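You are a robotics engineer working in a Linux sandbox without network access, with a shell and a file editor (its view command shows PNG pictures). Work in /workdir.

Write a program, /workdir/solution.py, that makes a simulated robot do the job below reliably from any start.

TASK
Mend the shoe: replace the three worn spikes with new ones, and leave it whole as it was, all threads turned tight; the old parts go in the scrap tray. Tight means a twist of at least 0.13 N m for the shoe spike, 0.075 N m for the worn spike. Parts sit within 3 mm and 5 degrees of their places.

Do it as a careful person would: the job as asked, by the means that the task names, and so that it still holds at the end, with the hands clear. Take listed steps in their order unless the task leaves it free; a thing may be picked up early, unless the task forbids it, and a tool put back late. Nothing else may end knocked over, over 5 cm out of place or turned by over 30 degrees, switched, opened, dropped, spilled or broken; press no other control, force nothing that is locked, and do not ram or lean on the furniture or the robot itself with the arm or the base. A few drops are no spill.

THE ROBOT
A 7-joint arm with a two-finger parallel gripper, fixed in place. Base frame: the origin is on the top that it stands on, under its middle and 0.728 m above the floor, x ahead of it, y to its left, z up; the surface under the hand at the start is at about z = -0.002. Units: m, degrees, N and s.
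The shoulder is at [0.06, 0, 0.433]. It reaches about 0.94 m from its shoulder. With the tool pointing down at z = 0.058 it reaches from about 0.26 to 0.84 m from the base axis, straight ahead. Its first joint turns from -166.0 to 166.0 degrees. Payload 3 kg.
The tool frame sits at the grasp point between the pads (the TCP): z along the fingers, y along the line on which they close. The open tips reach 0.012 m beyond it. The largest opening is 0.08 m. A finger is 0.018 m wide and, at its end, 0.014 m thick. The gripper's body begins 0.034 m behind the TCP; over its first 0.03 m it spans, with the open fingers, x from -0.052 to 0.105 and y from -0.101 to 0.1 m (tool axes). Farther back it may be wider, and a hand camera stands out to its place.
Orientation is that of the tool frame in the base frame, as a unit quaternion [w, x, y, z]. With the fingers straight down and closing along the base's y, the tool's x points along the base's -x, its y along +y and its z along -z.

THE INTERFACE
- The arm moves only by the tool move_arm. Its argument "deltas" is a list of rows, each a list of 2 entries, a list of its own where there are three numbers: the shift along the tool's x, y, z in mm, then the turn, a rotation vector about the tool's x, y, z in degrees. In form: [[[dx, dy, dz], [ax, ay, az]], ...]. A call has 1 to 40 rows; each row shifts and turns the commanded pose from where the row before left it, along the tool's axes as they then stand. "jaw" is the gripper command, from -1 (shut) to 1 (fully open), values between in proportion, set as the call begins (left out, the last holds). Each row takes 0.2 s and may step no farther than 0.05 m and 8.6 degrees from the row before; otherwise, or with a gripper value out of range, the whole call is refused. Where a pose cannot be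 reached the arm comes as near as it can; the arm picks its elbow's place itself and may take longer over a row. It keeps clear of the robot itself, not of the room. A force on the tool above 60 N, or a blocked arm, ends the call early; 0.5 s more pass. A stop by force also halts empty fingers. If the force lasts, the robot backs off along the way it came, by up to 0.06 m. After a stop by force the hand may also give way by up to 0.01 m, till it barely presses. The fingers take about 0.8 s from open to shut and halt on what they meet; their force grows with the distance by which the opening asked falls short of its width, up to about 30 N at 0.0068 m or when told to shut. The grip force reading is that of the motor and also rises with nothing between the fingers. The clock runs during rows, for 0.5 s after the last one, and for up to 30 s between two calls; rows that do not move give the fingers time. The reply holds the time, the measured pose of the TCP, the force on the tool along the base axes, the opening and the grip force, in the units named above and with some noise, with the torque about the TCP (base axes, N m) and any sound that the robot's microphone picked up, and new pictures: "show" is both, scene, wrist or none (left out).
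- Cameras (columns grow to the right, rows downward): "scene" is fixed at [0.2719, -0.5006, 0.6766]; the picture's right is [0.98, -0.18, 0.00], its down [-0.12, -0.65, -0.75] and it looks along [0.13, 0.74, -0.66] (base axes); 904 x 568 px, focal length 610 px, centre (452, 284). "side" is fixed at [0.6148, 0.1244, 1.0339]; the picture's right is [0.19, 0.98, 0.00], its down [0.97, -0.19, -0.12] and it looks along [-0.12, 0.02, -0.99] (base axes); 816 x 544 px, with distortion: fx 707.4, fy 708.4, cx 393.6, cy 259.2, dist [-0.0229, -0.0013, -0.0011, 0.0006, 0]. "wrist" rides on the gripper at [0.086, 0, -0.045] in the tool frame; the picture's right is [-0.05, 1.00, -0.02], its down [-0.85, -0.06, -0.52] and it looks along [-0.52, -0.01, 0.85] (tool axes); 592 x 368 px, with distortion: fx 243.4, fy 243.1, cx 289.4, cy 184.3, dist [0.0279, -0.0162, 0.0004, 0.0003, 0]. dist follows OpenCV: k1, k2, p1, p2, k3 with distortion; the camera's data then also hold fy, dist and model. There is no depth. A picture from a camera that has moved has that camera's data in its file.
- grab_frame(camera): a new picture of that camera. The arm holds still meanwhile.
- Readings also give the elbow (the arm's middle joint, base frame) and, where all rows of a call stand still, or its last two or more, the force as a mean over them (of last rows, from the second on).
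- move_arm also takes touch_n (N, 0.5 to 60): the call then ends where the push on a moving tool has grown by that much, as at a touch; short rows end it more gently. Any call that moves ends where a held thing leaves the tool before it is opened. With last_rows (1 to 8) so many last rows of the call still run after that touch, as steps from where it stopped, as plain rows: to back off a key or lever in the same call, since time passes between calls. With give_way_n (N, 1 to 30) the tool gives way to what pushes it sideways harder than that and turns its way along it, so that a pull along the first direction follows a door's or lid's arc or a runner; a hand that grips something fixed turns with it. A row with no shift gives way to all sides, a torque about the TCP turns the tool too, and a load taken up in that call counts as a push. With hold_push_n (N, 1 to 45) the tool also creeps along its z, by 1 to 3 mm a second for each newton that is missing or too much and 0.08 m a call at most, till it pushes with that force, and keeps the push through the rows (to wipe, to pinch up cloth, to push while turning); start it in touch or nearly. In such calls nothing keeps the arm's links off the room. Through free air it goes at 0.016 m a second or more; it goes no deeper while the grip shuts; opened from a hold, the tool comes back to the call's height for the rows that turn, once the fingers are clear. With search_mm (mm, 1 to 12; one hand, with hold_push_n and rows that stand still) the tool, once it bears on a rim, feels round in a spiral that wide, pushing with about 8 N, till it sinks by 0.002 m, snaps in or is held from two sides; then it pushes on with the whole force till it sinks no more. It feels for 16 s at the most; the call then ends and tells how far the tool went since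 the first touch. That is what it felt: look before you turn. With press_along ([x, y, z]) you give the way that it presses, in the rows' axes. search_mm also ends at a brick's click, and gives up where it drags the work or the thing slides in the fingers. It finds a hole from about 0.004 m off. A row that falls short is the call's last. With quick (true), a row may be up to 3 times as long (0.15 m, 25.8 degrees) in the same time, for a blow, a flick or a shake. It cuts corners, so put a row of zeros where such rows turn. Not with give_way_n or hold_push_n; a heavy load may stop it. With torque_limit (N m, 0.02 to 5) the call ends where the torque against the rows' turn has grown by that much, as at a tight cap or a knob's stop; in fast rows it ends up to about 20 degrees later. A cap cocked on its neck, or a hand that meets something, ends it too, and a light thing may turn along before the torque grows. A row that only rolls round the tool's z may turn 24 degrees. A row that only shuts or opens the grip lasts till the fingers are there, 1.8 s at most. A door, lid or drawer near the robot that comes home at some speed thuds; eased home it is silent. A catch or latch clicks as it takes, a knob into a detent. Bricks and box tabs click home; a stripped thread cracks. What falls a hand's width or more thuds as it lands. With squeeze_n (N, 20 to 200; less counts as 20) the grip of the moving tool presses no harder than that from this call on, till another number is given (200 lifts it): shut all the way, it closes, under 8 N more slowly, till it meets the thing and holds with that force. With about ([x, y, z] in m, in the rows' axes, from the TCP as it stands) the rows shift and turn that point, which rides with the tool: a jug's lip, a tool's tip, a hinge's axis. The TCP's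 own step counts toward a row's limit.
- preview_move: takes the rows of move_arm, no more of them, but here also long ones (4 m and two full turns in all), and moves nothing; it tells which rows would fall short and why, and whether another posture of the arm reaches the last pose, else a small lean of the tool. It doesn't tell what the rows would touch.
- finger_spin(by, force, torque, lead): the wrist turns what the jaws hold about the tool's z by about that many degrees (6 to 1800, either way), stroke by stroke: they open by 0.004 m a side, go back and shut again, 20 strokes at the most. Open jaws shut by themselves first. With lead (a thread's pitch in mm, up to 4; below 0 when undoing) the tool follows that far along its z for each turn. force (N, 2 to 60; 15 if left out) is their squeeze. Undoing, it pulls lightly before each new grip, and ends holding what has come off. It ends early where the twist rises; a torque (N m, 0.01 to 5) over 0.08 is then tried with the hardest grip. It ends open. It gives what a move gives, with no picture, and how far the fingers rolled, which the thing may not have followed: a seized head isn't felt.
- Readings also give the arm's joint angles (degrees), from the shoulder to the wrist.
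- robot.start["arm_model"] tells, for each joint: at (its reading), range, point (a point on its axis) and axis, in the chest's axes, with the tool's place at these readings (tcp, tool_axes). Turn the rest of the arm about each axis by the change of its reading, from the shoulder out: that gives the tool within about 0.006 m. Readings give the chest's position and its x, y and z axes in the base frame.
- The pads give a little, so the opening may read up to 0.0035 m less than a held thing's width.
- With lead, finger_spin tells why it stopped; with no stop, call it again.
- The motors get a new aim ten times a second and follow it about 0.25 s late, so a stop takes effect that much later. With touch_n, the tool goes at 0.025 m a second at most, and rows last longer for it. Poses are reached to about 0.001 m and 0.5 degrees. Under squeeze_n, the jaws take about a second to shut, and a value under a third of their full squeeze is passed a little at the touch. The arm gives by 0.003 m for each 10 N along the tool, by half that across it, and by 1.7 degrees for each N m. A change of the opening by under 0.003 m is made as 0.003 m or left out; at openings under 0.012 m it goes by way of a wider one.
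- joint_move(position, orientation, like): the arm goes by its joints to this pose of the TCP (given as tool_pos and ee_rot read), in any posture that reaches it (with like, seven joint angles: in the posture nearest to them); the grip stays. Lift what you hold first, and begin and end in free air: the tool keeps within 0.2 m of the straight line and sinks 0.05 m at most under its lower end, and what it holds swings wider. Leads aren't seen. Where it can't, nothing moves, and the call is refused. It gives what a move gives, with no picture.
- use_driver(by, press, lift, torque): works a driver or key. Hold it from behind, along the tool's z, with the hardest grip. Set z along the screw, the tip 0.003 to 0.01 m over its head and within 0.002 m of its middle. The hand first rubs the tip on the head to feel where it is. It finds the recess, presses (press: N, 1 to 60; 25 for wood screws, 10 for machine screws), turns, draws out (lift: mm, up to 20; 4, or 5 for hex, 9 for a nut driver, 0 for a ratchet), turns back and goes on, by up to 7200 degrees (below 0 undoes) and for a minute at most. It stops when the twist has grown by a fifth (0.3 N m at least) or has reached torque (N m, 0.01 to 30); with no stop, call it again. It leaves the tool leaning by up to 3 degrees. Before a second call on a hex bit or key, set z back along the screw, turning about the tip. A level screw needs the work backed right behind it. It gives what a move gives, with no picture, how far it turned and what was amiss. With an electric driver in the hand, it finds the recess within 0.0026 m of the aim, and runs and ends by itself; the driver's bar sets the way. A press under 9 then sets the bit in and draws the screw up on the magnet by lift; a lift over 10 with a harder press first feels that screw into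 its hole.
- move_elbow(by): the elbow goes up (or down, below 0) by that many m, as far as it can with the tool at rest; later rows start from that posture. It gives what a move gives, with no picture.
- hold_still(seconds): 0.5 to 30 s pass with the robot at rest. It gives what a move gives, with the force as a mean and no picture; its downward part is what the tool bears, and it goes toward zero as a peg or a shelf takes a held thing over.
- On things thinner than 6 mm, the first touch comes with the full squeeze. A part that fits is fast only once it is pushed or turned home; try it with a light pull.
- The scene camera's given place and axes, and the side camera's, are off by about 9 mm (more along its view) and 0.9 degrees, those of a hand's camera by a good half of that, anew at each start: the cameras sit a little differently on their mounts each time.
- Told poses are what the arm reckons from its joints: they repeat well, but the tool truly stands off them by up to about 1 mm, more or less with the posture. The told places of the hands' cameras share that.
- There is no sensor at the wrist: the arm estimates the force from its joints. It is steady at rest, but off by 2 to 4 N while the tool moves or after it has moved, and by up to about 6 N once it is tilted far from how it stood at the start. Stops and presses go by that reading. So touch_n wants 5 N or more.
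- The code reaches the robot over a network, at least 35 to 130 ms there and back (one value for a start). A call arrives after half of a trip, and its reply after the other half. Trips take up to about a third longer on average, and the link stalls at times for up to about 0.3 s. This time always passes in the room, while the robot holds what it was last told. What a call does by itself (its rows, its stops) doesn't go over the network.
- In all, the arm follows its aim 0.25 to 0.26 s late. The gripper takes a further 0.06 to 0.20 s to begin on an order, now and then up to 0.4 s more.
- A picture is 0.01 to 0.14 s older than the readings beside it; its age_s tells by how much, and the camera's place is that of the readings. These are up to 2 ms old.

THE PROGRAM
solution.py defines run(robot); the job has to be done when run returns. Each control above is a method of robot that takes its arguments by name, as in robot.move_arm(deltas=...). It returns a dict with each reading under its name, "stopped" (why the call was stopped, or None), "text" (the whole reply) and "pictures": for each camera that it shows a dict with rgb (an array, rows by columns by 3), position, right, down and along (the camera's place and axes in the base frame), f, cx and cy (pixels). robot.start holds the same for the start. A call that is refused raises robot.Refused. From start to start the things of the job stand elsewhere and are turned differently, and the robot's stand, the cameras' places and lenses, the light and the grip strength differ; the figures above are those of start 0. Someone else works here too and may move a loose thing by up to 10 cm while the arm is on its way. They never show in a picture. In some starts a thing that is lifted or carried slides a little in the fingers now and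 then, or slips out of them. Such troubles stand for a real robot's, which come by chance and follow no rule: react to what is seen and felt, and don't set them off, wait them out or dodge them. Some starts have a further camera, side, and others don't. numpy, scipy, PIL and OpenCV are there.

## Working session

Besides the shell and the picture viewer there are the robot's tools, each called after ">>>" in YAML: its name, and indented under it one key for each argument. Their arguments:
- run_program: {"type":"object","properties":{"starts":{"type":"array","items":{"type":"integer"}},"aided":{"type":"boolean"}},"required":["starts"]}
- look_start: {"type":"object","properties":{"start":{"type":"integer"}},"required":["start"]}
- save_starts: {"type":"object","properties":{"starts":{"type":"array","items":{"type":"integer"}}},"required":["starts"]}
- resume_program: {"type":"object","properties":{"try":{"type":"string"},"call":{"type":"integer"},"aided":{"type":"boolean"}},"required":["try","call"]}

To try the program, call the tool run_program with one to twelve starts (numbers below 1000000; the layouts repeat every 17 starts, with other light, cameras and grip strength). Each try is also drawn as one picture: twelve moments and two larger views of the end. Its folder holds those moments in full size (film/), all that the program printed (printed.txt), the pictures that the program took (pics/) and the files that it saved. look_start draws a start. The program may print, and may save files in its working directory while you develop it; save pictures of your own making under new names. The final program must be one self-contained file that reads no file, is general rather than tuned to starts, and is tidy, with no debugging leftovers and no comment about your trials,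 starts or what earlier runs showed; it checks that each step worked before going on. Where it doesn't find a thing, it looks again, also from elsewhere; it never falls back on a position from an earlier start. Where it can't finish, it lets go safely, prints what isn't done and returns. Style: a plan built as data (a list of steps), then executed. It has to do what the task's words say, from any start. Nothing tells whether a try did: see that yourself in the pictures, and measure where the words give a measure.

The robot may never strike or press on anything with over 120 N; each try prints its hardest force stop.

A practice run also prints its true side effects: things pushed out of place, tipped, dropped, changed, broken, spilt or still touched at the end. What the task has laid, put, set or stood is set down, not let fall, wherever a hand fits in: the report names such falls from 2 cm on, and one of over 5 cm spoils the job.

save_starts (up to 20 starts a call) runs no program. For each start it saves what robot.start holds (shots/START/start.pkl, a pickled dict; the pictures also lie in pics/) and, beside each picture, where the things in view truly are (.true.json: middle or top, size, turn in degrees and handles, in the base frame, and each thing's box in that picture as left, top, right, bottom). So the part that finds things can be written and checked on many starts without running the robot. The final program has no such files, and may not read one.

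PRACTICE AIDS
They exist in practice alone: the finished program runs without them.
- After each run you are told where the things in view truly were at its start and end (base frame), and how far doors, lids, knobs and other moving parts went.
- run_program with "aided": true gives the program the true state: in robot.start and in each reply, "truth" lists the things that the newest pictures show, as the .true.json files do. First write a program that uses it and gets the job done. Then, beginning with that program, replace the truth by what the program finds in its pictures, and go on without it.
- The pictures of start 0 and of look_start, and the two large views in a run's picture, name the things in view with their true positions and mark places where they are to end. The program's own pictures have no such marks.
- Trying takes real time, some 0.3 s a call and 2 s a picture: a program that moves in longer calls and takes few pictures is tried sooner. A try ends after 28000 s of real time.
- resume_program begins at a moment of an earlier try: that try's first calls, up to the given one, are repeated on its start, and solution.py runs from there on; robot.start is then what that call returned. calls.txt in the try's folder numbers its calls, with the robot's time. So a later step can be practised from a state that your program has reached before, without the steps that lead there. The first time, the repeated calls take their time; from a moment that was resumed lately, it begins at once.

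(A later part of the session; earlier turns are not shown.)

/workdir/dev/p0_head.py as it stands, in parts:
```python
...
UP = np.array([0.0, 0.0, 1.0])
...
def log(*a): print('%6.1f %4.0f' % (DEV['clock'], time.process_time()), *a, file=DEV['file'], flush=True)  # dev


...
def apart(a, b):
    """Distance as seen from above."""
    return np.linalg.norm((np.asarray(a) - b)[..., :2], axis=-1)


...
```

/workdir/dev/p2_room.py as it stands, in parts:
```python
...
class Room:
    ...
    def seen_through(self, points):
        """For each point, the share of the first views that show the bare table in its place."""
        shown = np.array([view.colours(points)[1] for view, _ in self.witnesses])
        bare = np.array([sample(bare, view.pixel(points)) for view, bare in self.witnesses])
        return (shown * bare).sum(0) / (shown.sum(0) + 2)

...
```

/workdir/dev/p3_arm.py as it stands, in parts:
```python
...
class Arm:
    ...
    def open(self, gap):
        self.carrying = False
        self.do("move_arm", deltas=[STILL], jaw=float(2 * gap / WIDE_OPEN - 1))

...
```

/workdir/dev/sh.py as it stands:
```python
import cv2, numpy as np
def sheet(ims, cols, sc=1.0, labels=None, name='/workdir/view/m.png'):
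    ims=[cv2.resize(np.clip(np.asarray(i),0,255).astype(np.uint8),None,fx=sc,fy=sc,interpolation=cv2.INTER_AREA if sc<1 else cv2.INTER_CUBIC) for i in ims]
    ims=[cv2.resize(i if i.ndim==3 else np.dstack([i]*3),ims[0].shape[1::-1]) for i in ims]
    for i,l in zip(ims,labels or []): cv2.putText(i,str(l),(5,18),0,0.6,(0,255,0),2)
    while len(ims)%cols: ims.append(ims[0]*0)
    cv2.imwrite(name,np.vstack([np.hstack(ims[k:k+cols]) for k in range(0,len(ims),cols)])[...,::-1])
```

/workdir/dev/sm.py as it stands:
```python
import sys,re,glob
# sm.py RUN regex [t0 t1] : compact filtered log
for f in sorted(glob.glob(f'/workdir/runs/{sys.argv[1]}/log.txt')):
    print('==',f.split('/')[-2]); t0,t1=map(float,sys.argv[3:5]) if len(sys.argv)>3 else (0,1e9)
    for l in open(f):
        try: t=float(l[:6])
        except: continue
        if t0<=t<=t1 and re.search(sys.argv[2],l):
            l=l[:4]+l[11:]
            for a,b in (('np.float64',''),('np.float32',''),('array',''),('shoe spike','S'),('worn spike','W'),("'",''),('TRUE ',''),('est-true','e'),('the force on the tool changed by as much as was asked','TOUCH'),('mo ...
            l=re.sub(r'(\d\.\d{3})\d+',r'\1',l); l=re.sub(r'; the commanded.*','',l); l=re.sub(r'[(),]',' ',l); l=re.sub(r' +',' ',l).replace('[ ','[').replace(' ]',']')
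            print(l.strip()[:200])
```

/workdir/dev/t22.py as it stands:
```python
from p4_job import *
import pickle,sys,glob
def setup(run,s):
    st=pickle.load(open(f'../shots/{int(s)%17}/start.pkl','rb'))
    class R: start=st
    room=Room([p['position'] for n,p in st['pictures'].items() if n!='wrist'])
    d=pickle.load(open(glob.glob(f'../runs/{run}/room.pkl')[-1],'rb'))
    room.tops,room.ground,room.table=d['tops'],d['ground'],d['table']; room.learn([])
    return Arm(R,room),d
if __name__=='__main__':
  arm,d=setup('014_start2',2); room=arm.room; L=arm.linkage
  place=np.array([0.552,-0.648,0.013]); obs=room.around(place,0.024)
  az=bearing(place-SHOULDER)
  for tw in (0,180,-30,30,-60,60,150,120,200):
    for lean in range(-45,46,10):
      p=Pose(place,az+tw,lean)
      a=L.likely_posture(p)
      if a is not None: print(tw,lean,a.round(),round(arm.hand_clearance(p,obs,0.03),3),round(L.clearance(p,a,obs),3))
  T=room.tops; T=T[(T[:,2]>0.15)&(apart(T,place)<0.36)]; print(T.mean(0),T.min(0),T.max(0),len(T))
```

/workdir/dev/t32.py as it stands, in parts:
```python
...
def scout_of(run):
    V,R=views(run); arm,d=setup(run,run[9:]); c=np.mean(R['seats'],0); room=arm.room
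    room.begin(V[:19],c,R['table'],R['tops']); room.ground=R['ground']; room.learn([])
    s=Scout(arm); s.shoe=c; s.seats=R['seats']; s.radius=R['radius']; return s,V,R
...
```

View /workdir/view/m.png

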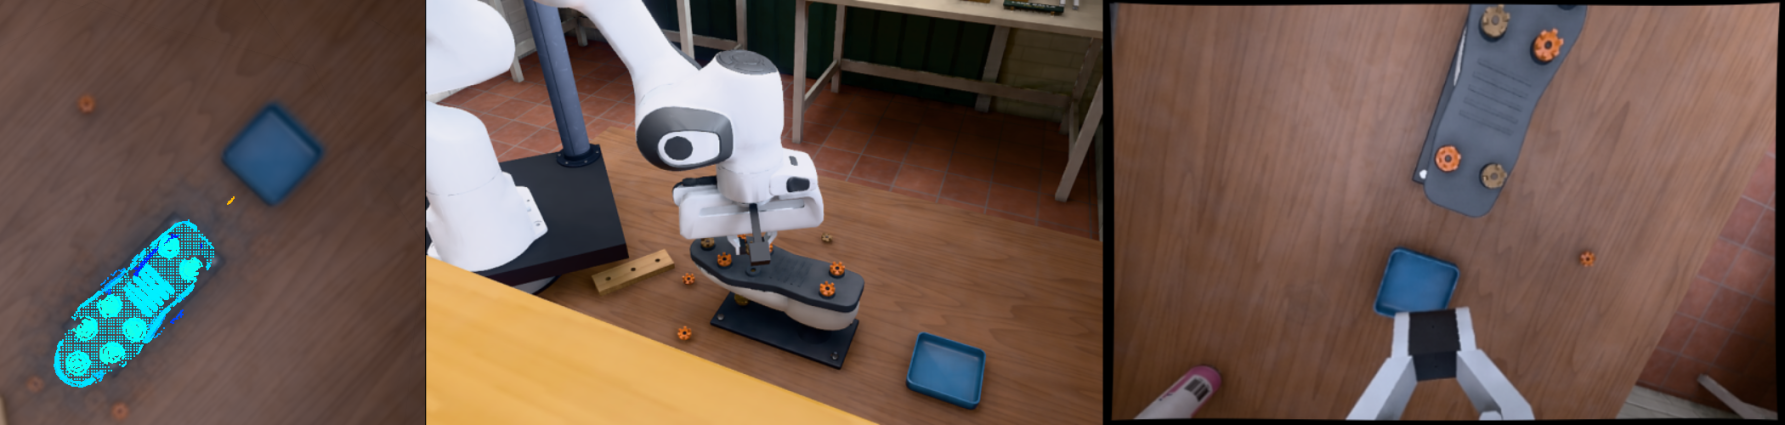

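```bash
cd /workdir/dev; cat > t46.py <<'E'
from t32 import *
from p4_job import *
from scipy.sparse.csgraph import connected_components
import sys
cv2.setNumThreads(1)
for run in [d.split('/')[-2] for g in sys.argv[1:] for d in sorted(glob.glob(f'../runs/{g}/room.pkl'))]:
    s,V,R=scout_of(run); room=s.room
    T={t['name']:t for v in V for t in v.truth or [] if 'centre' in t and 'spike' not in t['name'] and t['centre'][2]>0.025}
    P=room.tops[room.tops[:,2]>room.table+0.055]
    P=P[(np.min([apart(P,x) for x in s.seats+[s.shoe]],0)>0.07)&~((P[:,0]<0.18)&(np.abs(P[:,1])<0.25))&(apart(P,s.shoe)<0.45)]
    if not len(P): continue
    tr=cKDTree(P[:,:2]); n,lab=connected_components(tr.sparse_distance_matrix(tr,0.025))
    for k in range(n):
        Q=P[lab==k]; h=Q[:,2]-room.table
        if apart(room.fixed[len(room.gear):],Q.mean(0)).min(initial=1)<0.06: continue
        th=[room.seen_through(Q-sh*h[:,None]*UP).mean() for sh in (0,.25,.5,.75,.95)]
        near=[nm[:14] for nm,t in T.items() if apart(Q,t['centre']).min()<0.06]
        print(run[2:3],run[9:],len(Q),Q.mean(0)[:2].round(2),'z %.2f-%.2f'%(h.min(),h.max()),'ext %.3f'%np.linalg.norm(np.ptp(Q,axis=0)),(100*np.array(th)).astype(int),near[:1],flush=True)
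E
(timeout 560 python t46.py '024_*' '018_*' > /tmp/a.txt 2>&1 &); timeout 560 python t46.py '028_*' '030_*'; cat /tmp/a.txt
```

```text
8 2000 19 [0.29 0.44] z 0.15-0.15 ext 0.006 [0 0 0 0 0] []
8 2000 5 [0.29 0.35] z 0.15-0.15 ext 0.007 [0 0 0 0 0] []
8 2007 96 [ 0.59 -0.05] z 0.07-0.15 ext 0.085 [0 0 0 0 0] []
8 2007 59 [ 0.52 -0.11] z 0.13-0.15 ext 0.018 [0 0 0 0 0] []
8 2041 35 [ 0.52 -0.11] z 0.14-0.15 ext 0.014 [0 0 0 0 0] []
8 2041 68 [ 0.59 -0.05] z 0.07-0.15 ext 0.087 [0 0 0 0 0] []
8 2041 17 [0.2  0.03] z 0.16-0.16 ext 0.008 [0 0 0 0 6] []
8 37 2058 [0.37 0.44] z 0.06-0.32 ext 0.293 [0 0 0 0 0] ['stored wine bo']
0 4005 1181 [0.57 0.26] z 0.06-0.32 ext 0.284 [0 1 1 0 0] ['stored wine bo']
0 4008 7 [0.71 0.34] z 0.06-0.06 ext 0.017 [1 0 6 6 7] []
0 4008 1 [0.63 0.4 ] z 0.06-0.06 ext 0.000 [10 30  5  5  0] []
0 4009 26 [0.45 0.57] z 0.25-0.25 ext 0.012 [20 16  0 13 46] []
4 38 2552 [0.57 0.22] z 0.06-0.29 ext 0.259 [0 0 0 0 0] ['wine bottle']
4 38 1413 [0.45 0.69] z 0.06-0.15 ext 0.124 [0 0 0 0 0] ['ball sleeve']
4 39 10 [0.35 0.52] z 0.14-0.15 ext 0.005 [0 0 0 0 0] []
4 39 75 [0.26 0.53] z 0.13-0.15 ext 0.021 [0 0 0 0 0] []
4 47 6 [0.63 0.39] z 0.06-0.06 ext 0.019 [1 0 0 0 1] []
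8 1 64 [ 0.52 -0.11] z 0.13-0.15 ext 0.016 [0 0 0 0 0] []
8 1 92 [ 0.59 -0.05] z 0.07-0.15 ext 0.086 [0 0 0 0 0] []
8 11 19 [0.29 0.44] z 0.15-0.15 ext 0.007 [0 0 0 0 0] []
8 11 17 [0.29 0.35] z 0.15-0.15 ext 0.005 [0 0 0 0 0] []
8 16 4 [0.3  0.03] z 0.13-0.13 ext 0.003 [37 39 52 71 64] []
8 3 12 [0.31 0.36] z 0.37-0.37 ext 0.004 [37 58 66 73 71] []
```

```bash
cd /workdir/dev; sed -e 's/(apart(P,s.shoe)<0.45)/(apart(P,s.shoe)>0.45)\&(apart(P,SHOULDER)<0.95)/' t46.py > t47.py; (timeout 500 python t47.py '024_*' > /tmp/a.txt 2>&1 &); timeout 540 python t47.py '028_*' '030_*'; cat /tmp/a.txt
```

```text
(no output)
```

```bash
cd /workdir/dev; python - <<'E'
import glob,re
for f in sorted(glob.glob('../runs/0[23]*/log.txt')):
    L=[re.findall(r'\((\d+), ([\d.]+), ([\d.]+)\)',l) for l in open(f) if 'on_sole' in l]
    if L: print(f.split('/')[-2][9:],[sorted(int(a[0]) for a in x)[:2]+[max(int(a[0]) for a in x)] for x in L],end='; ')
E
echo; python sm.py '030_start3006' '^(?!.*picture)' 796 822 | cut -c1-190
```

```text
34 [[11, 11, 14], [14, 15, 19]]; 36 [[13, 14, 14], [18, 18, 19]]; 37 [[14, 14, 14], [17, 18, 19]]; 38 [[10, 12, 14], [12, 14, 19]]; 39 [[14, 14, 14], [17, 18, 19]]; 40 [[14, 14, 14], [18, 18, 19]]; 41 [[10, 11, 14], [12, 13, 19]]; 42 [[12, 12, 14], [15, 16, 19]]; 43 [[11, 11, 14], [14, 15, 19]]; 47 [[13, 14, 14], [18, 19, 19]]; 48 [[10, 14, 14], [12, 17, 19]]; 49 [[14, 14, 14], [18, 19, 19]]; 2000 [[12, 13, 14], [14, 18, 19]]; 2007 [[14, 14, 14], [18, 18, 19]]; 2014 [[10, 12, 14], [12, 17, 19]]; 2019 [[10, 13, 14], [14, 17, 19]]; 2039 [[14, 14, 14], [5, 18, 19]]; 2041 [[11, 11, 14], [13, 13, 19]]; 2048 [[12, 13, 14], [17, 18, 19]]; 2049 [[10, 10, 14], [12, 13, 19]]; 2059 [[13, 14, 14], [18, 19, 19]]; 37 [[13, 14, 14], [17, 18, 19]]; 42 [[11, 12, 14], [14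, 16, 19]]; 48 [[10, 14, 14], [12, 18, 19]]; 2039 [[14, 14, 14], [5, 18, 19]]; 3006 [[14, 14, 14], [19, 19, 19]]; 3007 [[13, 14, 14], [16, 18, 19]]; 3015 [[11, 14, 14], [13, 18, 19]]; 3016 [[14, 14, 14], [17, 18, 19]]; 4001 [[14, 14, 14], [18, 19, 19]]; 4004 [[11, 13, 14], [14, 15, 19]]; 4005 [[11, 13, 14], [15, 17, 19]]; 4008 [[14, 14, 14], [18, 18, 19]]; 4009 [[9, 13, 14], [12, 17, 19]]; 
== 030_start3006
799 . {1 jaw: 1.0} [0.164 0.302 0.222] [127. 21. 0.] 0.079 [1.2 0.0 2.6] 0.14 [69 -11 -2 170 -69 17 -65]
799 ranked 42.8 [0.147 0.317 0.014] [171. 20. 0.] room 0.010
799 no way [0.329 74.628 0.014 170.657 20. 0.] False
799 ranked 53.5 [0.165 0.333 0.014] [-67. -25. 0.] room 0.007
807 . joint_move {position: [0.17 0.33 0.21] orientation: [-0.0 -0.05 1.0 -0.0] like: [72.48 -3.35 0.0 165.18 -0.0 18.16 67.19]} [0.165 0.333 0.206] [-67. -0. 0.] 0.079 [0.9 -1.1 1.5] 0.1 [6
808 . {3} [0.165 0.334 0.133] [-67. -0. 0.] 0.079 [0.2 -1.3 0.7] 0.1 [71 14 1 162 -2 3 69]
813 ! {4 touch_n: 12} [0.165 0.334 0.066] [-67. -20. -0.] 0.079 [-3.4 -3.9 9.8] 0.04 [114 39 -20 157 29 -15 64] stopped in row 4: TOUCH
815 . {7} [0.166 0.333 0.134] [-67. 1. 0.] 0.079 [0.2 0.4 2.2] -0.05 [80 14 -3 162 19 5 53]
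815 TROUBLE start new spike 3 in its thread the arm did not get to its place stopped in row 4: TOUCH
815 STEP start new spike 3 in its thread
817 . {6} [0.180 0.309 0.222] [-99. 21. 0.] 0.079 [-0.7 -2.2 -0.8] -0.17 [65 -8 1 166 48 29 52]
817 . {1} [0.180 0.309 0.221] [-99. 21. -0.] 0.079 [-0.7 -2.3 -0.7] -0.18 [65 -8 1 166 48 29 52]
820 . {8} [0.176 0.317 0.221] [-42. 21. 0.] 0.079 [-0.4 -1.8 0.6] -0.08 [63 -2 2 156 18 45 23]
820 . {1} [0.176 0.317 0.221] [-43. 21. 0.] 0.079 [-0.4 -1.9 0.6] -0.1 [63 -2 2 156 18 45 23]
```

```bash
cd /workdir/dev; wc -l p*.py; cat p2_room.py
```

```text
   69 p0_head.py
  421 p1_vis.py
  141 p2_room.py
  439 p3_arm.py
  569 p4_job.py
 1639 total
from p1_vis import *  # part
# ---------------------------------------------------------------- what stands in the way

PEDESTAL = (-0.2, 0.15), (-0.22, 0.22), (0.102,)
TALLEST = 0.42


def grain(view):
    """A view's texture with its contrast evened out, and the rows and columns of its edges."""
    usable = cv2.erode(view.usable, np.ones((11, 11)))
    grey = np.sqrt(view.rgb.mean(2) + 10)
    detail = cv2.GaussianBlur(grey, (0, 0), 0.8) - cv2.GaussianBlur(grey, (0, 0), 2.5)
    edges = cv2.Canny(cv2.GaussianBlur((15 * grey).astype(np.uint8), (0, 0), 1), 14, 28, L2gradient=True)
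    return usable * detail / np.sqrt(cv2.GaussianBlur(detail ** 2, (0, 0), 3) + 0.0016), np.nonzero(edges * usable)


def edge_points(view, others, grains):
    """The view's edges in space: each lies at the height at which the other views look most like it."""
    texture, edges = grains[view]
    eye, base = view.place[2], np.median([apart(other.place, view.place) for other in others])
    nearness = np.arange(1 / (eye + 0.8), 1 / max(0.12, eye - TALLEST), 1.5 / (view.f * base))
    alike = np.zeros((len(nearness), len(others), len(edges[0])), np.float32)
    for (i, z), (j, other) in product(enumerate(eye - 1 / nearness), enumerate(others)):
        warped = cv2.warpPerspective(grains[other][0], other.from_level(z) @ np.linalg.inv(view.from_level(z)),
                                     view.size, flags=cv2.INTER_LINEAR | cv2.WARP_INVERSE_MAP)
        shared, whole = (cv2.blur(image, (11, 11))[edges] for image in (warped * texture, warped ** 2 + texture ** 2))
        alike[i, j] = 2 * shared / (whole + 0.1)
    total = np.maximum(alike, 0.3).sum(1)
    best, each = 1 + total[1:-1].argmax(0), np.arange(total.shape[1])
    below, peak, above = (total[best + step, each] for step in (-1, 0, 1))
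    rival = np.max(total * (np.abs(np.arange(len(nearness))[:, None] - best) > 3), axis=0)
    sure = ((alike[best, :, each] > 0.7).sum(1) >= 2) & (peak > rival + 0.15)
    between = best + np.clip((above - below) / (4 * peak - 2 * above - 2 * below + 1e-6), -0.5, 0.5)
    heights = eye - 1 / np.interp(between, np.arange(len(nearness)), nearness)
    return view.on_level(np.column_stack(edges[::-1])[sure], heights[sure])


def relief(views):
    """The edge points on which at least two of a set of views, taken at about one height, agree."""
    if len(views) < 3:
        return NO_POINTS
    grains = {view: grain(view) for view in views}
    clouds = [edge_points(view, sorted(views, key=lambda other: apart(other.place, view.place))[1:5], grains)
              for view in views]
    points, reach = np.vstack(clouds), 0.018 * views[0].place[2]
    support = sum(cKDTree(cloud).query(points, k=3, distance_upper_bound=reach)[0][:, -1] < 1 for cloud in clouds)
    return points[support >= 2]


def bare_table(view, table_warmth):
    """The pixels in and round which a view shows nothing but the table."""
    busy = (np.abs(cv2.GaussianBlur(warmth(view.rgb), (0, 0), 1) - table_warmth) > 0.1).astype(np.uint8)
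    busy[grain(view)[1]] = 1
    return 1 - cv2.dilate(busy, np.ones((5, 5)))


def walls(views, table, table_warmth):
    """Points on the walls: they stand on lines beyond which the views show grey instead of table or floor."""
    span = np.arange(-1.3, 1.3, 0.02)
    grid = corners([span, span, [table]])
    grid = grid[(apart(grid, SHOULDER) < 1.3) & ((grid[:, 0] > 0.2) | (np.abs(grid[:, 1]) > 0.3))]
    votes = sum(shown * np.sign(0.65 * table_warmth - warmth(colours))
                for colours, shown in (view.colours(grid) for view in views))
    worth = (votes > 0) - 2 * (votes < 0)
    ways, steps = circle(1.0, count=180), np.arange(0.15, 1.4, 0.01)
    found = [NO_POINTS]
    while True:
        strips = np.array([np.histogram(grid @ way, steps, weights=worth)[0] for way in ways])
        beyond = np.cumsum(strips[:, ::-1], axis=1)[:, ::-1]
        i, j = np.unravel_index(beyond.argmax(), beyond.shape)
        if beyond[i, j] < 150:
            break
        face = corners([[steps[j] - 0.02], np.arange(-1.1, 1.1, 0.03), np.arange(table, 1.0, 0.03)])
        found.append(face @ [ways[i], np.cross(UP, ways[i]), UP])
        worth[grid @ ways[i] >= steps[j]] = 0
    points = np.vstack(found)
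    return points[(apart(points, SHOULDER) > 0.3) & (np.linalg.norm(points - SHOULDER, axis=1) < 1.1)]


def columns(tops, table):
    """Fill the space under each point, down to the table."""
    tops = tops[np.argsort(-tops[:, 2])]
    layers = [tops[np.unique(np.round(tops[:, :2] / 0.005), axis=0, return_index=True)[1]]]
    coarse = tops[np.unique(np.round(tops[:, :2] / 0.008), axis=0, return_index=True)[1]]
    layers += [coarse[coarse[:, 2] > z] * [1, 1, 0] + z * UP for z in np.arange(table + 0.012, TALLEST, 0.015)]
    return np.vstack(layers)


class Room:
    """The table's height and outline, the tops of the things on it, and what is fixed: walls, pedestal, cameras."""

    def __init__(self, cameras):
        self.table = 0.0
        self.tops = self.ground = NO_POINTS
        self.edges = np.array([[0.0, 0.0, -1.0]])
        self.witnesses = []
        plate = corners([np.linspace(*PEDESTAL[0], 25), np.linspace(*PEDESTAL[1], 32), PEDESTAL[2]])
        housings = [camera + corners([(-0.05, 0.0, 0.05)] * 3) for camera in cameras]
        self.gear = np.vstack([plate, plate - 0.04 * UP, plate - 0.08 * UP, *housings])
        self.fixed = self.solid = self.gear

    def begin(self, views, middle, table=0.0, tops=NO_POINTS):
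        """Start the map afresh; the views, which show the table round the middle, will weed out false points."""
        self.table, self.tops, self.ground = table, tops, NO_POINTS
        table_warmth = np.median([warmth(view.colours(at_height(middle, table) + circle(0.2))[0]) for view in views])
        self.witnesses = [(view, bare_table(view, table_warmth)) for view in views]
        self.fixed = self.solid = np.vstack([self.gear, walls(views, table, table_warmth)])

    def forget(self, middle, radius, height):
        """Drop what was known of the things round a place, up to a height."""
        self.tops = self.tops[(apart(self.tops, middle) > radius) | (self.tops[:, 2] > height)]

    def seen_through(self, points):
        """For each point, the share of the first views that show the bare table in its place."""
        shown = np.array([view.colours(points)[1] for view, _ in self.witnesses])
        bare = np.array([sample(bare, view.pixel(points)) for view, bare in self.witnesses])
        return (shown * bare).sum(0) / (shown.sum(0) + 2)

    def learn(self, views, lowest=-1.0, highest=1.0):
        points = relief(views)
        points = points[(points[:, 2] > lowest) & (points[:, 2] < highest)]
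        if len(points):
            height = points[:, 2] - self.table
            noise = 0.004 + 0.04 * (views[0].place[2] - self.table) ** 2
            through = [self.seen_through(points - share * height[:, None] * UP) for share in (0.0, 0.25, 0.5)]
            false = (height > 0.055) & (through[0] > 0.07) & (np.mean(through, 0) > 0.17)
            self.tops = np.vstack([self.tops, points[(height > noise) & ~false]])
            self.ground = np.vstack([self.ground, points[np.abs(height) < noise]])
        if len(self.ground) > 20:
            self.edges = ConvexHull(self.ground[:, :2]).equations
        self.solid = np.vstack([self.fixed, columns(self.tops, self.table)])

    def around(self, place, radius):
        """The obstacles near a place, without the thing of that radius that is to be handled there."""
        own = (apart(self.tops, place) < radius) & (self.tops[:, 2] < place[2] + 0.028)
        points = np.vstack([self.fixed, columns(self.tops[~own], self.table)])
        return points[apart(points, place) < 0.36]

    def overhang(self, points):
        """How far each point lies beyond the part of the table that was seen; below zero within it."""
        return (points[:, :2] @ self.edges[:, :2].T + self.edges[:, 2]).max(1)
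```

```bash
cd /workdir/dev; sed -n 1,420p p4_job.py
```

```text
from p3_arm import *  # part
# ---------------------------------------------------------------- looking round

WORN_SPIKES = 3
SOLE_HEIGHTS = 0.06, 0.26
HOVER = 0.03


class Scout:
    """Finds the shoe's seats, the loose spikes and the tray with the wrist camera."""

    def __init__(self, arm):
        self.arm, self.room = arm, arm.room
        self.radius = USUAL_RADIUS
        self.shoe = self.tray = self.least_orange = None
        self.seats, self.spares, self.overview = [], [], []
        self.vacant = None
        self.scrap = NO_POINTS

    def ring(self, middle, height, radius, count, slant=12):
        """Free poses that put the camera on a circle above a place, looking down and slanting inward."""
        azimuth = bearing(middle - SHOULDER)
        middle = at_height(SHOULDER + np.clip(apart(middle, SHOULDER), 0.3, 0.66) * heading(azimuth), height)
        poses = [Pose.putting(self.arm.camera, middle - radius * heading(yaw), yaw, self.arm.camera_tilt - slant)
                 for yaw in azimuth + np.linspace(-100, 185, count)]
        return [pose for pose in poses if self.arm.clearance(pose, self.room.solid, self.arm.gap) >= AMPLE_ROOM]

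    def look_from(self, poses):
        views = []
        for pose in sorted(poses, key=lambda pose: pose.polar[3], reverse=bool(self.arm.pose.polar[3] > 45)):
            with suppress(Stuck):
                if self.arm.visit([pose]):
                    views.append(self.arm.look())
        return views

    def scan(self, place):
        """Views from all round a place, as close as the things there allow; they also renew the map."""
        for inward, height in product((0.0, 0.35, 0.7), self.shoe[2] + np.array([0.16, 0.24, 0.34])):
            poses = self.ring(place + inward * (self.shoe - place), height, 0.2 * height, 6)
            if len(poses) >= 4:
                break
        views = self.look_from(poses)
        if len(views) >= 3:
            self.room.forget(place, 0.12, self.room.table + 0.05)
            self.room.learn(views, highest=self.shoe[2] + 0.012)
        return views

    def likely_shoe_places(self):
        views = [View(picture) for picture in self.arm.robot.start["pictures"].values()]
        points = np.array([view.on_level(blob.pixel, USUAL_SOLE_HEIGHT) for view in views for blob in sole_blobs(view)])
        groups = [points[apart(points, point) < 0.15] for point in points if apart(point, SHOULDER) < 0.85]
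        crowded = [max(groups, key=len).mean(0)] if groups else []
        ahead = self.arm.pose.polar[1]
        return crowded + [SHOULDER + 0.42 * heading(ahead + turn) for turn in (0, 50, -50, -100, 100)]

    def find_shoe(self):
        """Views from high up that show the shoe."""
        self.arm.move(self.arm.pose.at_least(TRAVEL_HEIGHTS[-1]), gently=False)
        every_view = []
        for place in self.likely_shoe_places():
            views = self.look_from(self.ring(place, 0.64, 0.12, 6))
            if views:
                every_view += views
                self.room.begin(every_view, place)
            marks = spots([blob for view in views for blob in sole_blobs(view)], SOLE_HEIGHTS, 0.02, 3)
            if len(marks) >= 4:
                self.shoe = np.median([mark.place for mark in marks], 0)
                return views
        raise Trouble("the shoe is not to be seen")

    def on_sole(self, views):
        """The spikes on the sole, the most orange first."""
        marks = spots([blob for view in views for blob in sole_blobs(view, self.shoe[2])], SOLE_HEIGHTS, 0.016, 5)
        marks = [mark for mark in marks if apart(mark.place, self.shoe) < 0.22]
        marks = sorted((mark for mark in marks if abs(mark.place[2] - marks[0].place[2]) < 0.02),
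                       key=lambda mark: -mark.orangeness)
        log('on_sole', [(len(m.blobs), round(float(m.orangeness), 2), round(float(m.radius), 4)) for m in marks])  # dev
        if len(marks) <= WORN_SPIKES or marks[-WORN_SPIKES].orangeness > 0.7 * marks[-WORN_SPIKES - 1].orangeness:
            raise Trouble("the worn spikes can't be told from the sound ones")
        return marks

    @property
    def filled(self):
        return np.array([seat for seat in self.seats if seat is not self.vacant])

    def loose(self, seen):
        """The places, other than the filled seats, on which blobs agree."""
        return [spot for spot in spots(seen, (self.room.table - 0.02, self.shoe[2] + 0.03), 0.006, 3)
                if apart(self.filled, spot.place).min() > 1.6 * self.radius]

    def sole(self, views):
        """Points, 4 mm apart, on the grey of the sole."""
        line = np.arange(-0.22, 0.22, 0.004)
        grid = self.shoe + corners([line, line, [-self.radius]])
        grid = grid[np.min([apart(grid, seat) for seat in self.seats], 0) < 0.05]
        warm = sum(shown & (warmth(colours) > 0.07) for colours, shown in (view.colours(grid) for view in views))
        return grid[warm <= 0.15 * len(views)]

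    def chart(self, rings, marks, felt_height=None):
        """Set the camera right by the marks on the sole, then place everything that the rings of views show."""
        views = [view for ring in rings for view in ring]
        self.arm.mount = calibrate(marks, felt_height)
        for view in views:
            view.correct(self.arm.mount)
        self.seats = [mark.place for mark in marks]
        self.shoe = np.mean(self.seats, 0)
        self.radius = 0.9 * np.median([mark.radius for mark in marks[:-WORN_SPIKES]])
        shades = [mark.orangeness for mark in marks]
        self.least_orange = 0.35 * np.median(shades[:-WORN_SPIKES]) + 0.65 * np.median(shades[-WORN_SPIKES:])
        seen = [blob for view in views for blob in orange_blobs(view, 0.0, self.least_orange)]
        spares = spots(seen, (-0.04, 0.05), 0.006, 3)
        self.spares = [spot.centred() for spot in spares[:WORN_SPIKES]]
        table = np.median(self.spares, 0)[2] - STEM_END * self.radius if self.spares else 0.0
        self.tray = find_tray(views, table)
        self.room.begin(views, self.shoe, table, self.sole(views))
        self.room.learn(rings[0], lowest=self.shoe[2] + 0.04)
        self.room.learn(rings[1])
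        for ring in rings[2:]:
            self.room.learn(ring, highest=self.shoe[2] + 0.012)
        log('chart', 'R', self.radius, 'table', self.room.table, 'spares', self.spares, [len(s.blobs) for s in spares], self.tray, len(self.room.tops), len(self.room.solid))  # dev

    def feel_height(self, place):
        """The height of a seated spike's middle, by a touch on its top with shut fingers."""
        top = place + HEAD_TOP * self.radius * UP
        self.arm.open(0.0)
        choices = [(0, Pose.putting(FINGERTIP * UP, top, yaw)) for yaw in yaws(top)]
        pose = self.arm.reach(choices, self.room.around(place, 0.06), 0.0, HOVER)
        if not self.arm.touch(pose.raised(-0.02)):
            raise Trouble("nothing is felt where the shoe was seen")
        felt = self.arm.pose.place[2] - FINGERTIP - HEAD_TOP * self.radius
        true('felt', at_height(place, felt))  # dev
        self.arm.rise(HOVER)
        return felt

    def survey(self):
        high = self.find_shoe()
        self.overview = self.look_from(self.ring(self.shoe, 0.5, 0.15, 8))
        self.chart([high, self.overview], self.on_sole(high + self.overview))
        close = self.look_from(self.ring(self.shoe, self.shoe[2] + 0.19, 0.09, 5, slant=28))
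        marks = self.on_sole(high + self.overview + close)
        T = [t for p in DEV['pics'] for t in p['truth'] or []]  # dev
        self.chart([high, self.overview, close], marks, self.feel_height(marks[0].place))
        DEV['truth'] = T; [true('seat', p) for p in self.seats + self.spares]  # dev

    def wide_views(self):
        """Yield rings of views that between them cover the table."""
        yield self.look_from([view.pose for view in self.overview])
        for turn in (-35, 35):
            middle = SHOULDER + 0.55 * heading(bearing(self.shoe - SHOULDER) + turn)
            yield self.look_from(self.ring(middle, 0.5, 0.15, 6))

    def new_spikes(self, views):
        height = self.room.table + 0.03
        return self.loose([blob for view in views for blob in orange_blobs(view, height, self.least_orange)])

    def find_spare(self):
        """A loose new spike, as seen just now from close by."""
        search = self.wide_views()
        while True:
            while self.spares:
                last_seen = self.spares.pop(0)
                found = self.new_spikes(self.scan(last_seen))
                nearest = min(found, key=lambda spot: apart(spot.place, last_seen), default=None)
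                log('find_spare', last_seen, [(s.place, len(s.blobs)) for s in found])  # dev
                if nearest and apart(nearest.place, last_seen) < 0.04:
                    return nearest
                if nearest and all(apart(nearest.place, other) > 0.02 for other in self.spares):
                    self.spares.insert(0, nearest.place)
            views = next(search, None)
            if views is None:
                raise Trouble("no loose new spike is to be seen")
            self.spares = sorted((spot.place for spot in self.new_spikes(views)[:WORN_SPIKES]), key=lambda p: -p[2])

    def find_dropped(self):
        """The place of a worn spike that lies where none lay at first."""
        levels, seen = np.array([self.room.table, self.shoe[2] - 0.5 * self.radius]), []
        for view in next(self.wide_views()):
            earlier = min(self.overview, key=lambda other: apart(other.place, view.place))
            seen += [blob for z in levels for blob in new_blobs(view, earlier, z)]
        found = self.loose(seen)
        log('find_dropped', [(s.place, len(s.blobs), s.orangeness) for s in found])  # dev
        for spot in found:
            if spot.orangeness < 1.15 * self.least_orange and apart(spot.place, self.tray.middle) > self.tray.half:
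                self.scan(spot.place)
                true('dropped', spot.place)  # dev
                return at_height(spot.place, levels[np.abs(levels - spot.place[2]).argmin()] + 0.7 * self.radius)
        raise Trouble("the worn spike is not to be seen")

    def look_into_tray(self):
        """Place the tray and its contents anew; returns about how many spikes lie in it."""
        nearby = [self.scan(self.tray.middle)] if self.tray else []
        for views in chain(nearby, self.wide_views()):
            tray = find_tray(views, self.room.table)
            if tray:
                self.tray, self.scrap = tray, tray.contents(views)
                log('tray', tray.middle, round(tray.half, 4), round(tray.turn), 'holds', round(self.scrapped, 2))  # dev
                return self.scrapped
        raise Trouble("the scrap tray is not to be seen")

    @property
    def scrapped(self):
        return len(self.scrap) * TRAY_GRID ** 2 / (np.pi * self.radius ** 2)

    def free_places(self):
        """A few places on the table, at an easy reach, far from its edges and from all things, tall ones above all."""
        azimuths = bearing(self.shoe - SHOULDER) + np.arange(-70, 71, 7)
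        places = np.array([at_height(SHOULDER + reach * heading(azimuth), self.room.table)
                           for reach, azimuth in product((0.48, 0.54, 0.6, 0.66), azimuths)])
        margins = np.minimum(0.5 * (self.room.solid[:, 2] - self.room.table), 0.18)
        space = np.minimum([np.min(apart(self.room.solid, place) - margins) for place in places],
                           -0.8 * self.room.overhang(places))
        return places[np.argsort(0.05 * apart(places, self.arm.pose.place) - np.minimum(space, 0.13))[:3]]


# ---------------------------------------------------------------- the work

# Where a spike's middle lies in the tool frame when it is turned in its seat, and when it is carried.
SEAT_GRIP, CARRY_GRIP = 0.009 * UP, 0.0075 * UP
PITCH = 0.003
THREAD_LENGTH = 0.0033
TORQUE = 0.22
FULL_STROKE = 120
PAD_GIVE = 0.0013
LEANS = range(-25, 51, 5)
# For the room that a grasp has to have: how far off the middle of the pads it may take a spike.
PAD_OFFSETS = {FAIR_ROOM: (0.0, -0.004, 0.004), LEAST_ROOM: (0.0, -0.004, 0.004, -0.0075, 0.0075)}
LEAST_LIKENESS, CLEAR_LIKENESS = 0.8, 0.9


class Cobbler:
    """The steps of the repair; each one checks its result and raises Trouble if it is amiss."""

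    def __init__(self, scout):
        self.scout, self.arm, self.room = scout, scout.arm, scout.room
        self.held = CARRY_GRIP
        self.scrap_before = 0.0

    @property
    def opening(self):
        return 2 * self.scout.radius + 0.009

    def see(self, place):
        """A view from the wrist, and in it the best match for the new spike that is expected at a place."""
        view = self.arm.look()
        fit = match(view, place, self.scout.radius, resting=not self.arm.carrying)
        log('see', round(fit.likeness, 3), 'off', ((fit.place - place) @ self.arm.pose.axes * 1000).round(1), 'in line', ((view.nearest_in_line(fit.place, place) - place) @ self.arm.pose.axes * 1000).round(1), 'axis', fit.axis @ self.arm.pose.axes)  # dev
        true('match', fit.place, self.arm.pose.axes)  # dev
        return view, fit

    def see_resting(self, place):
        view, fit = self.see(place)
        if not fit.likeness > LEAST_LIKENESS:
            self.arm.missed.append(self.arm.aim)
            raise Trouble("the new spike is not where it was expected")
        return view, fit

    def see_held(self):
        """Where the backdrop spoils the sight of the held spike, the hand looks again from free air."""
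        sights = [self.see(self.arm.pose.carry(self.held))]
        for twist in (-30, 80):
            aloft = Pose.from_polar(0.5, bearing(self.scout.shoe - SHOULDER), self.scout.shoe[2] + 0.15, twist, 30)
            if not sights[-1][1].likeness > CLEAR_LIKENESS and self.arm.visit([aloft, aloft.raised(0.15)]):
                sights.append(self.see(self.arm.pose.carry(self.held)))
        return max(sights, key=lambda sight: sight[1].likeness)

    # At a seat

    def go_over(self, seat, clockwise):
        """Hover over a seat; returns the yaw at which strokes begin and how far there is room to turn."""
        obstacles, turns = self.room.around(seat, 0.06), yaws(seat)
        room = np.array([self.arm.clearance(Pose.putting(SEAT_GRIP, seat, yaw), obstacles, self.opening)
                         for yaw in turns])
        sweeps = [(first, first + count) for count in (12, 9, 6, 3) for first in range(len(turns) - count)]
        first, last = max(sweeps, key=lambda s: 1000 * room[s[0]:s[1] + 1].min() + (s[1] - s[0])
                          - 0.05 * abs(s[0] + s[1] - len(turns)))
        pose = Pose.putting(SEAT_GRIP, seat, turns[last if clockwise else first])
        log('go_over', first, last, (room * 1000).round())  # dev
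        if room[first:last + 1].min() < LEAST_ROOM or not self.arm.visit([pose], HOVER):
            raise Trouble("there is no room to turn the spike")
        return pose.yaw, float(turns[last] - turns[first])

    def stroke(self, seat, climb, yaw, **spin):
        """Turn the spike that stands so far above its seat by one stroke; returns why that ended early."""
        pose = Pose.putting(SEAT_GRIP, seat + climb * UP, yaw)
        self.arm.move(pose)
        stopped = self.arm.do("finger_spin", lead=1000 * PITCH * float(np.sign(spin["by"])), **spin)
        true('stroke', seat)  # dev
        return stopped

    def unscrew(self, seat):
        self.arm.open(self.opening)
        yaw, sweep = self.go_over(seat, clockwise=False)
        for force, turned in product((30, 60), np.arange(0, 840, sweep)):
            stopped = self.stroke(seat, min(PITCH * turned / 360, THREAD_LENGTH), yaw, by=-sweep, force=force)
            if "come off" in stopped or "hold nothing" in stopped:
                self.arm.carrying = "come off" in stopped
                break
            if sweep < FULL_STROKE:
                self.arm.grip()
                if not self.arm.held_back():
                    break
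                self.arm.open(self.opening)
        else:
            raise Trouble("the worn spike does not come off")
        if self.arm.carrying:
            self.scout.radius = (self.arm.gap + PAD_GIVE) / 2
        self.scout.vacant, self.scrap_before = seat, self.scout.scrapped
        self.arm.rise(HOVER)

    def tighten(self, seat, climb=0.0):
        self.arm.open(self.opening)
        yaw, sweep = self.go_over(seat, clockwise=True)
        for turned in np.arange(0, 1200, sweep):
            left = max(0.0, climb - PITCH * turned / 360)
            stopped = self.stroke(seat, left, yaw, by=sweep, force=30, torque=TORQUE)
            if "hold nothing" in stopped:
                raise Trouble("the fingers find no spike in the seat")
            if "torque asked" in stopped and abs(self.arm.reading["fingers rolled"]) < 15:
                break
        else:
            raise Trouble("the spike does not come tight")
        self.arm.rise(HOVER)
        view, fit = self.see_resting(seat)
        if np.linalg.norm(view.nearest_in_line(fit.place, seat) - seat) > 0.003:
            raise Trouble("the spike does not sit down in its seat")

    def screw_home(self, seat):
        self.tighten(seat, THREAD_LENGTH - PITCH / 3)

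    def insert(self, seat):
        """Bring a new spike to the seat and start it in the thread."""
        try:
            if not self.is_threaded(seat):
                self.fetch()
                self.start_thread(seat)
        except Slipped:
            self.scout.spares.clear()
            raise
        self.arm.open(self.opening)
        self.scout.vacant = None

    def is_threaded(self, seat):
        at_seat = np.linalg.norm(self.arm.pose.carry(CARRY_GRIP) - seat) < 0.012
        return self.arm.carrying and at_seat and self.arm.held_back()

    def free_backdrop(self, pose):
        """The angle, up to what is ample, by which the camera sees the held spike apart from the seated ones."""
        rays = np.vstack([pose.carry(self.held), self.scout.filled]) - pose.carry(self.arm.camera)
        rays /= np.linalg.norm(rays, axis=1, keepdims=True)
        return min(22, *angle_between(rays[1:], rays[0]))

    def start_thread(self, seat):
        yaw, sweep = self.go_over(seat, clockwise=True)
        outlooks = [Pose.putting(SEAT_GRIP, seat + above * UP, yaw - turn)
                    for above, turn in product((HOVER, 2 * HOVER, 3 * HOVER), np.arange(0, sweep + 1, 10))]
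        self.arm.travel([max(outlooks, key=self.free_backdrop)])
        held, lean, straight = self.in_hand()
        if not straight:
            raise Trouble("the new spike has shifted in the fingers")
        if apart(self.arm.pose.place, seat) > 0.01:
            self.go_over(seat, clockwise=True)
        pose = Pose.putting(held, seat, yaw, lean)
        self.arm.travel([pose.raised(HOVER)])
        for search in (0, 4, 7):
            self.arm.move(pose.raised(0.01))
            self.arm.settle(pose.raised(0.01))
            self.arm.touch(pose.raised(-0.003))
            true('touch', seat); log('touch height', self.arm.pose.place - pose.place)  # dev
            if search:
                self.arm.do("move_arm", deltas=[STILL] * 10, hold_push_n=8, search_mm=search)
            turn = min(sweep, 60)
            sunk = self.arm.pose.carry(held) - PITCH * turn / 360 * UP
            self.arm.follow(Pose.putting(held, sunk, yaw - turn, lean))
            true('turned', seat)  # dev
            if self.is_threaded(seat):
                return
        raise Trouble("the new spike does not take the thread")

    # On the table

    def over_table(self, local, place, *angles):
        """The pose that brings a point of the tool to a place, but keeps the fingertips off the table."""
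        pose = Pose.putting(local, place, *angles)
        tips = pose.carry(np.array([[-0.009, 0, FINGERTIP], [0.009, 0, FINGERTIP]]))[:, 2].min()
        return pose.raised(max(0.0, self.room.table + 0.0025 - tips))

    def grasps(self, place, axis, gap, offsets):
        """(cost, pose) choices for taking a spike so far off the pads' middle; wider jaws take it in from one side."""
        aside = (gap - self.opening) / 2
        choices = []
        for yaw, lean, x, y in product(yaws(place, 5), LEANS, offsets, {aside, -aside}):
            pose = self.over_table(CARRY_GRIP + [x, y, 0], place, yaw, lean)
            askew = angle_between(-pose.axes[:, 2], axis)
            choices.append((0.5 * askew + 15 * (askew > 7) + 200 * abs(axis @ pose.axes[:, 1]) + 3000 * abs(x), pose))
        return choices

    def hover_over(self, place, axis):
        """Go above the grasp that best lines up with a spike's axis and has room; returns that grasp."""
        obstacles = self.room.around(place, 2.2 * self.scout.radius)
        for (least, offsets), gap in product(PAD_OFFSETS.items(), (self.opening, WIDE_OPEN)):
            self.arm.open(gap)
            choices = self.grasps(place, axis, gap, offsets)
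            grasp = self.arm.visit(self.arm.ranked(choices, obstacles, gap, least), HOVER)
            if grasp:
                return grasp
        raise Trouble("the spike lies where the hand can't get at it")

    def close_on(self, grasp, place):
        self.arm.move(grasp.raised(HOVER / 2))
        self.arm.move(grasp)
        self.arm.settle(grasp)
        self.arm.grip()
        self.held = self.arm.pose.local(place) * [1, 0, 1]
        self.arm.move(grasp.raised(HOVER))

    def take_new(self):
        spot, axis = self.scout.find_spare(), UP
        true('spare', spot.place); true('centred', spot.centred())  # dev
        self.scout.spares.append(spot.place)
        for _ in range(3):
```

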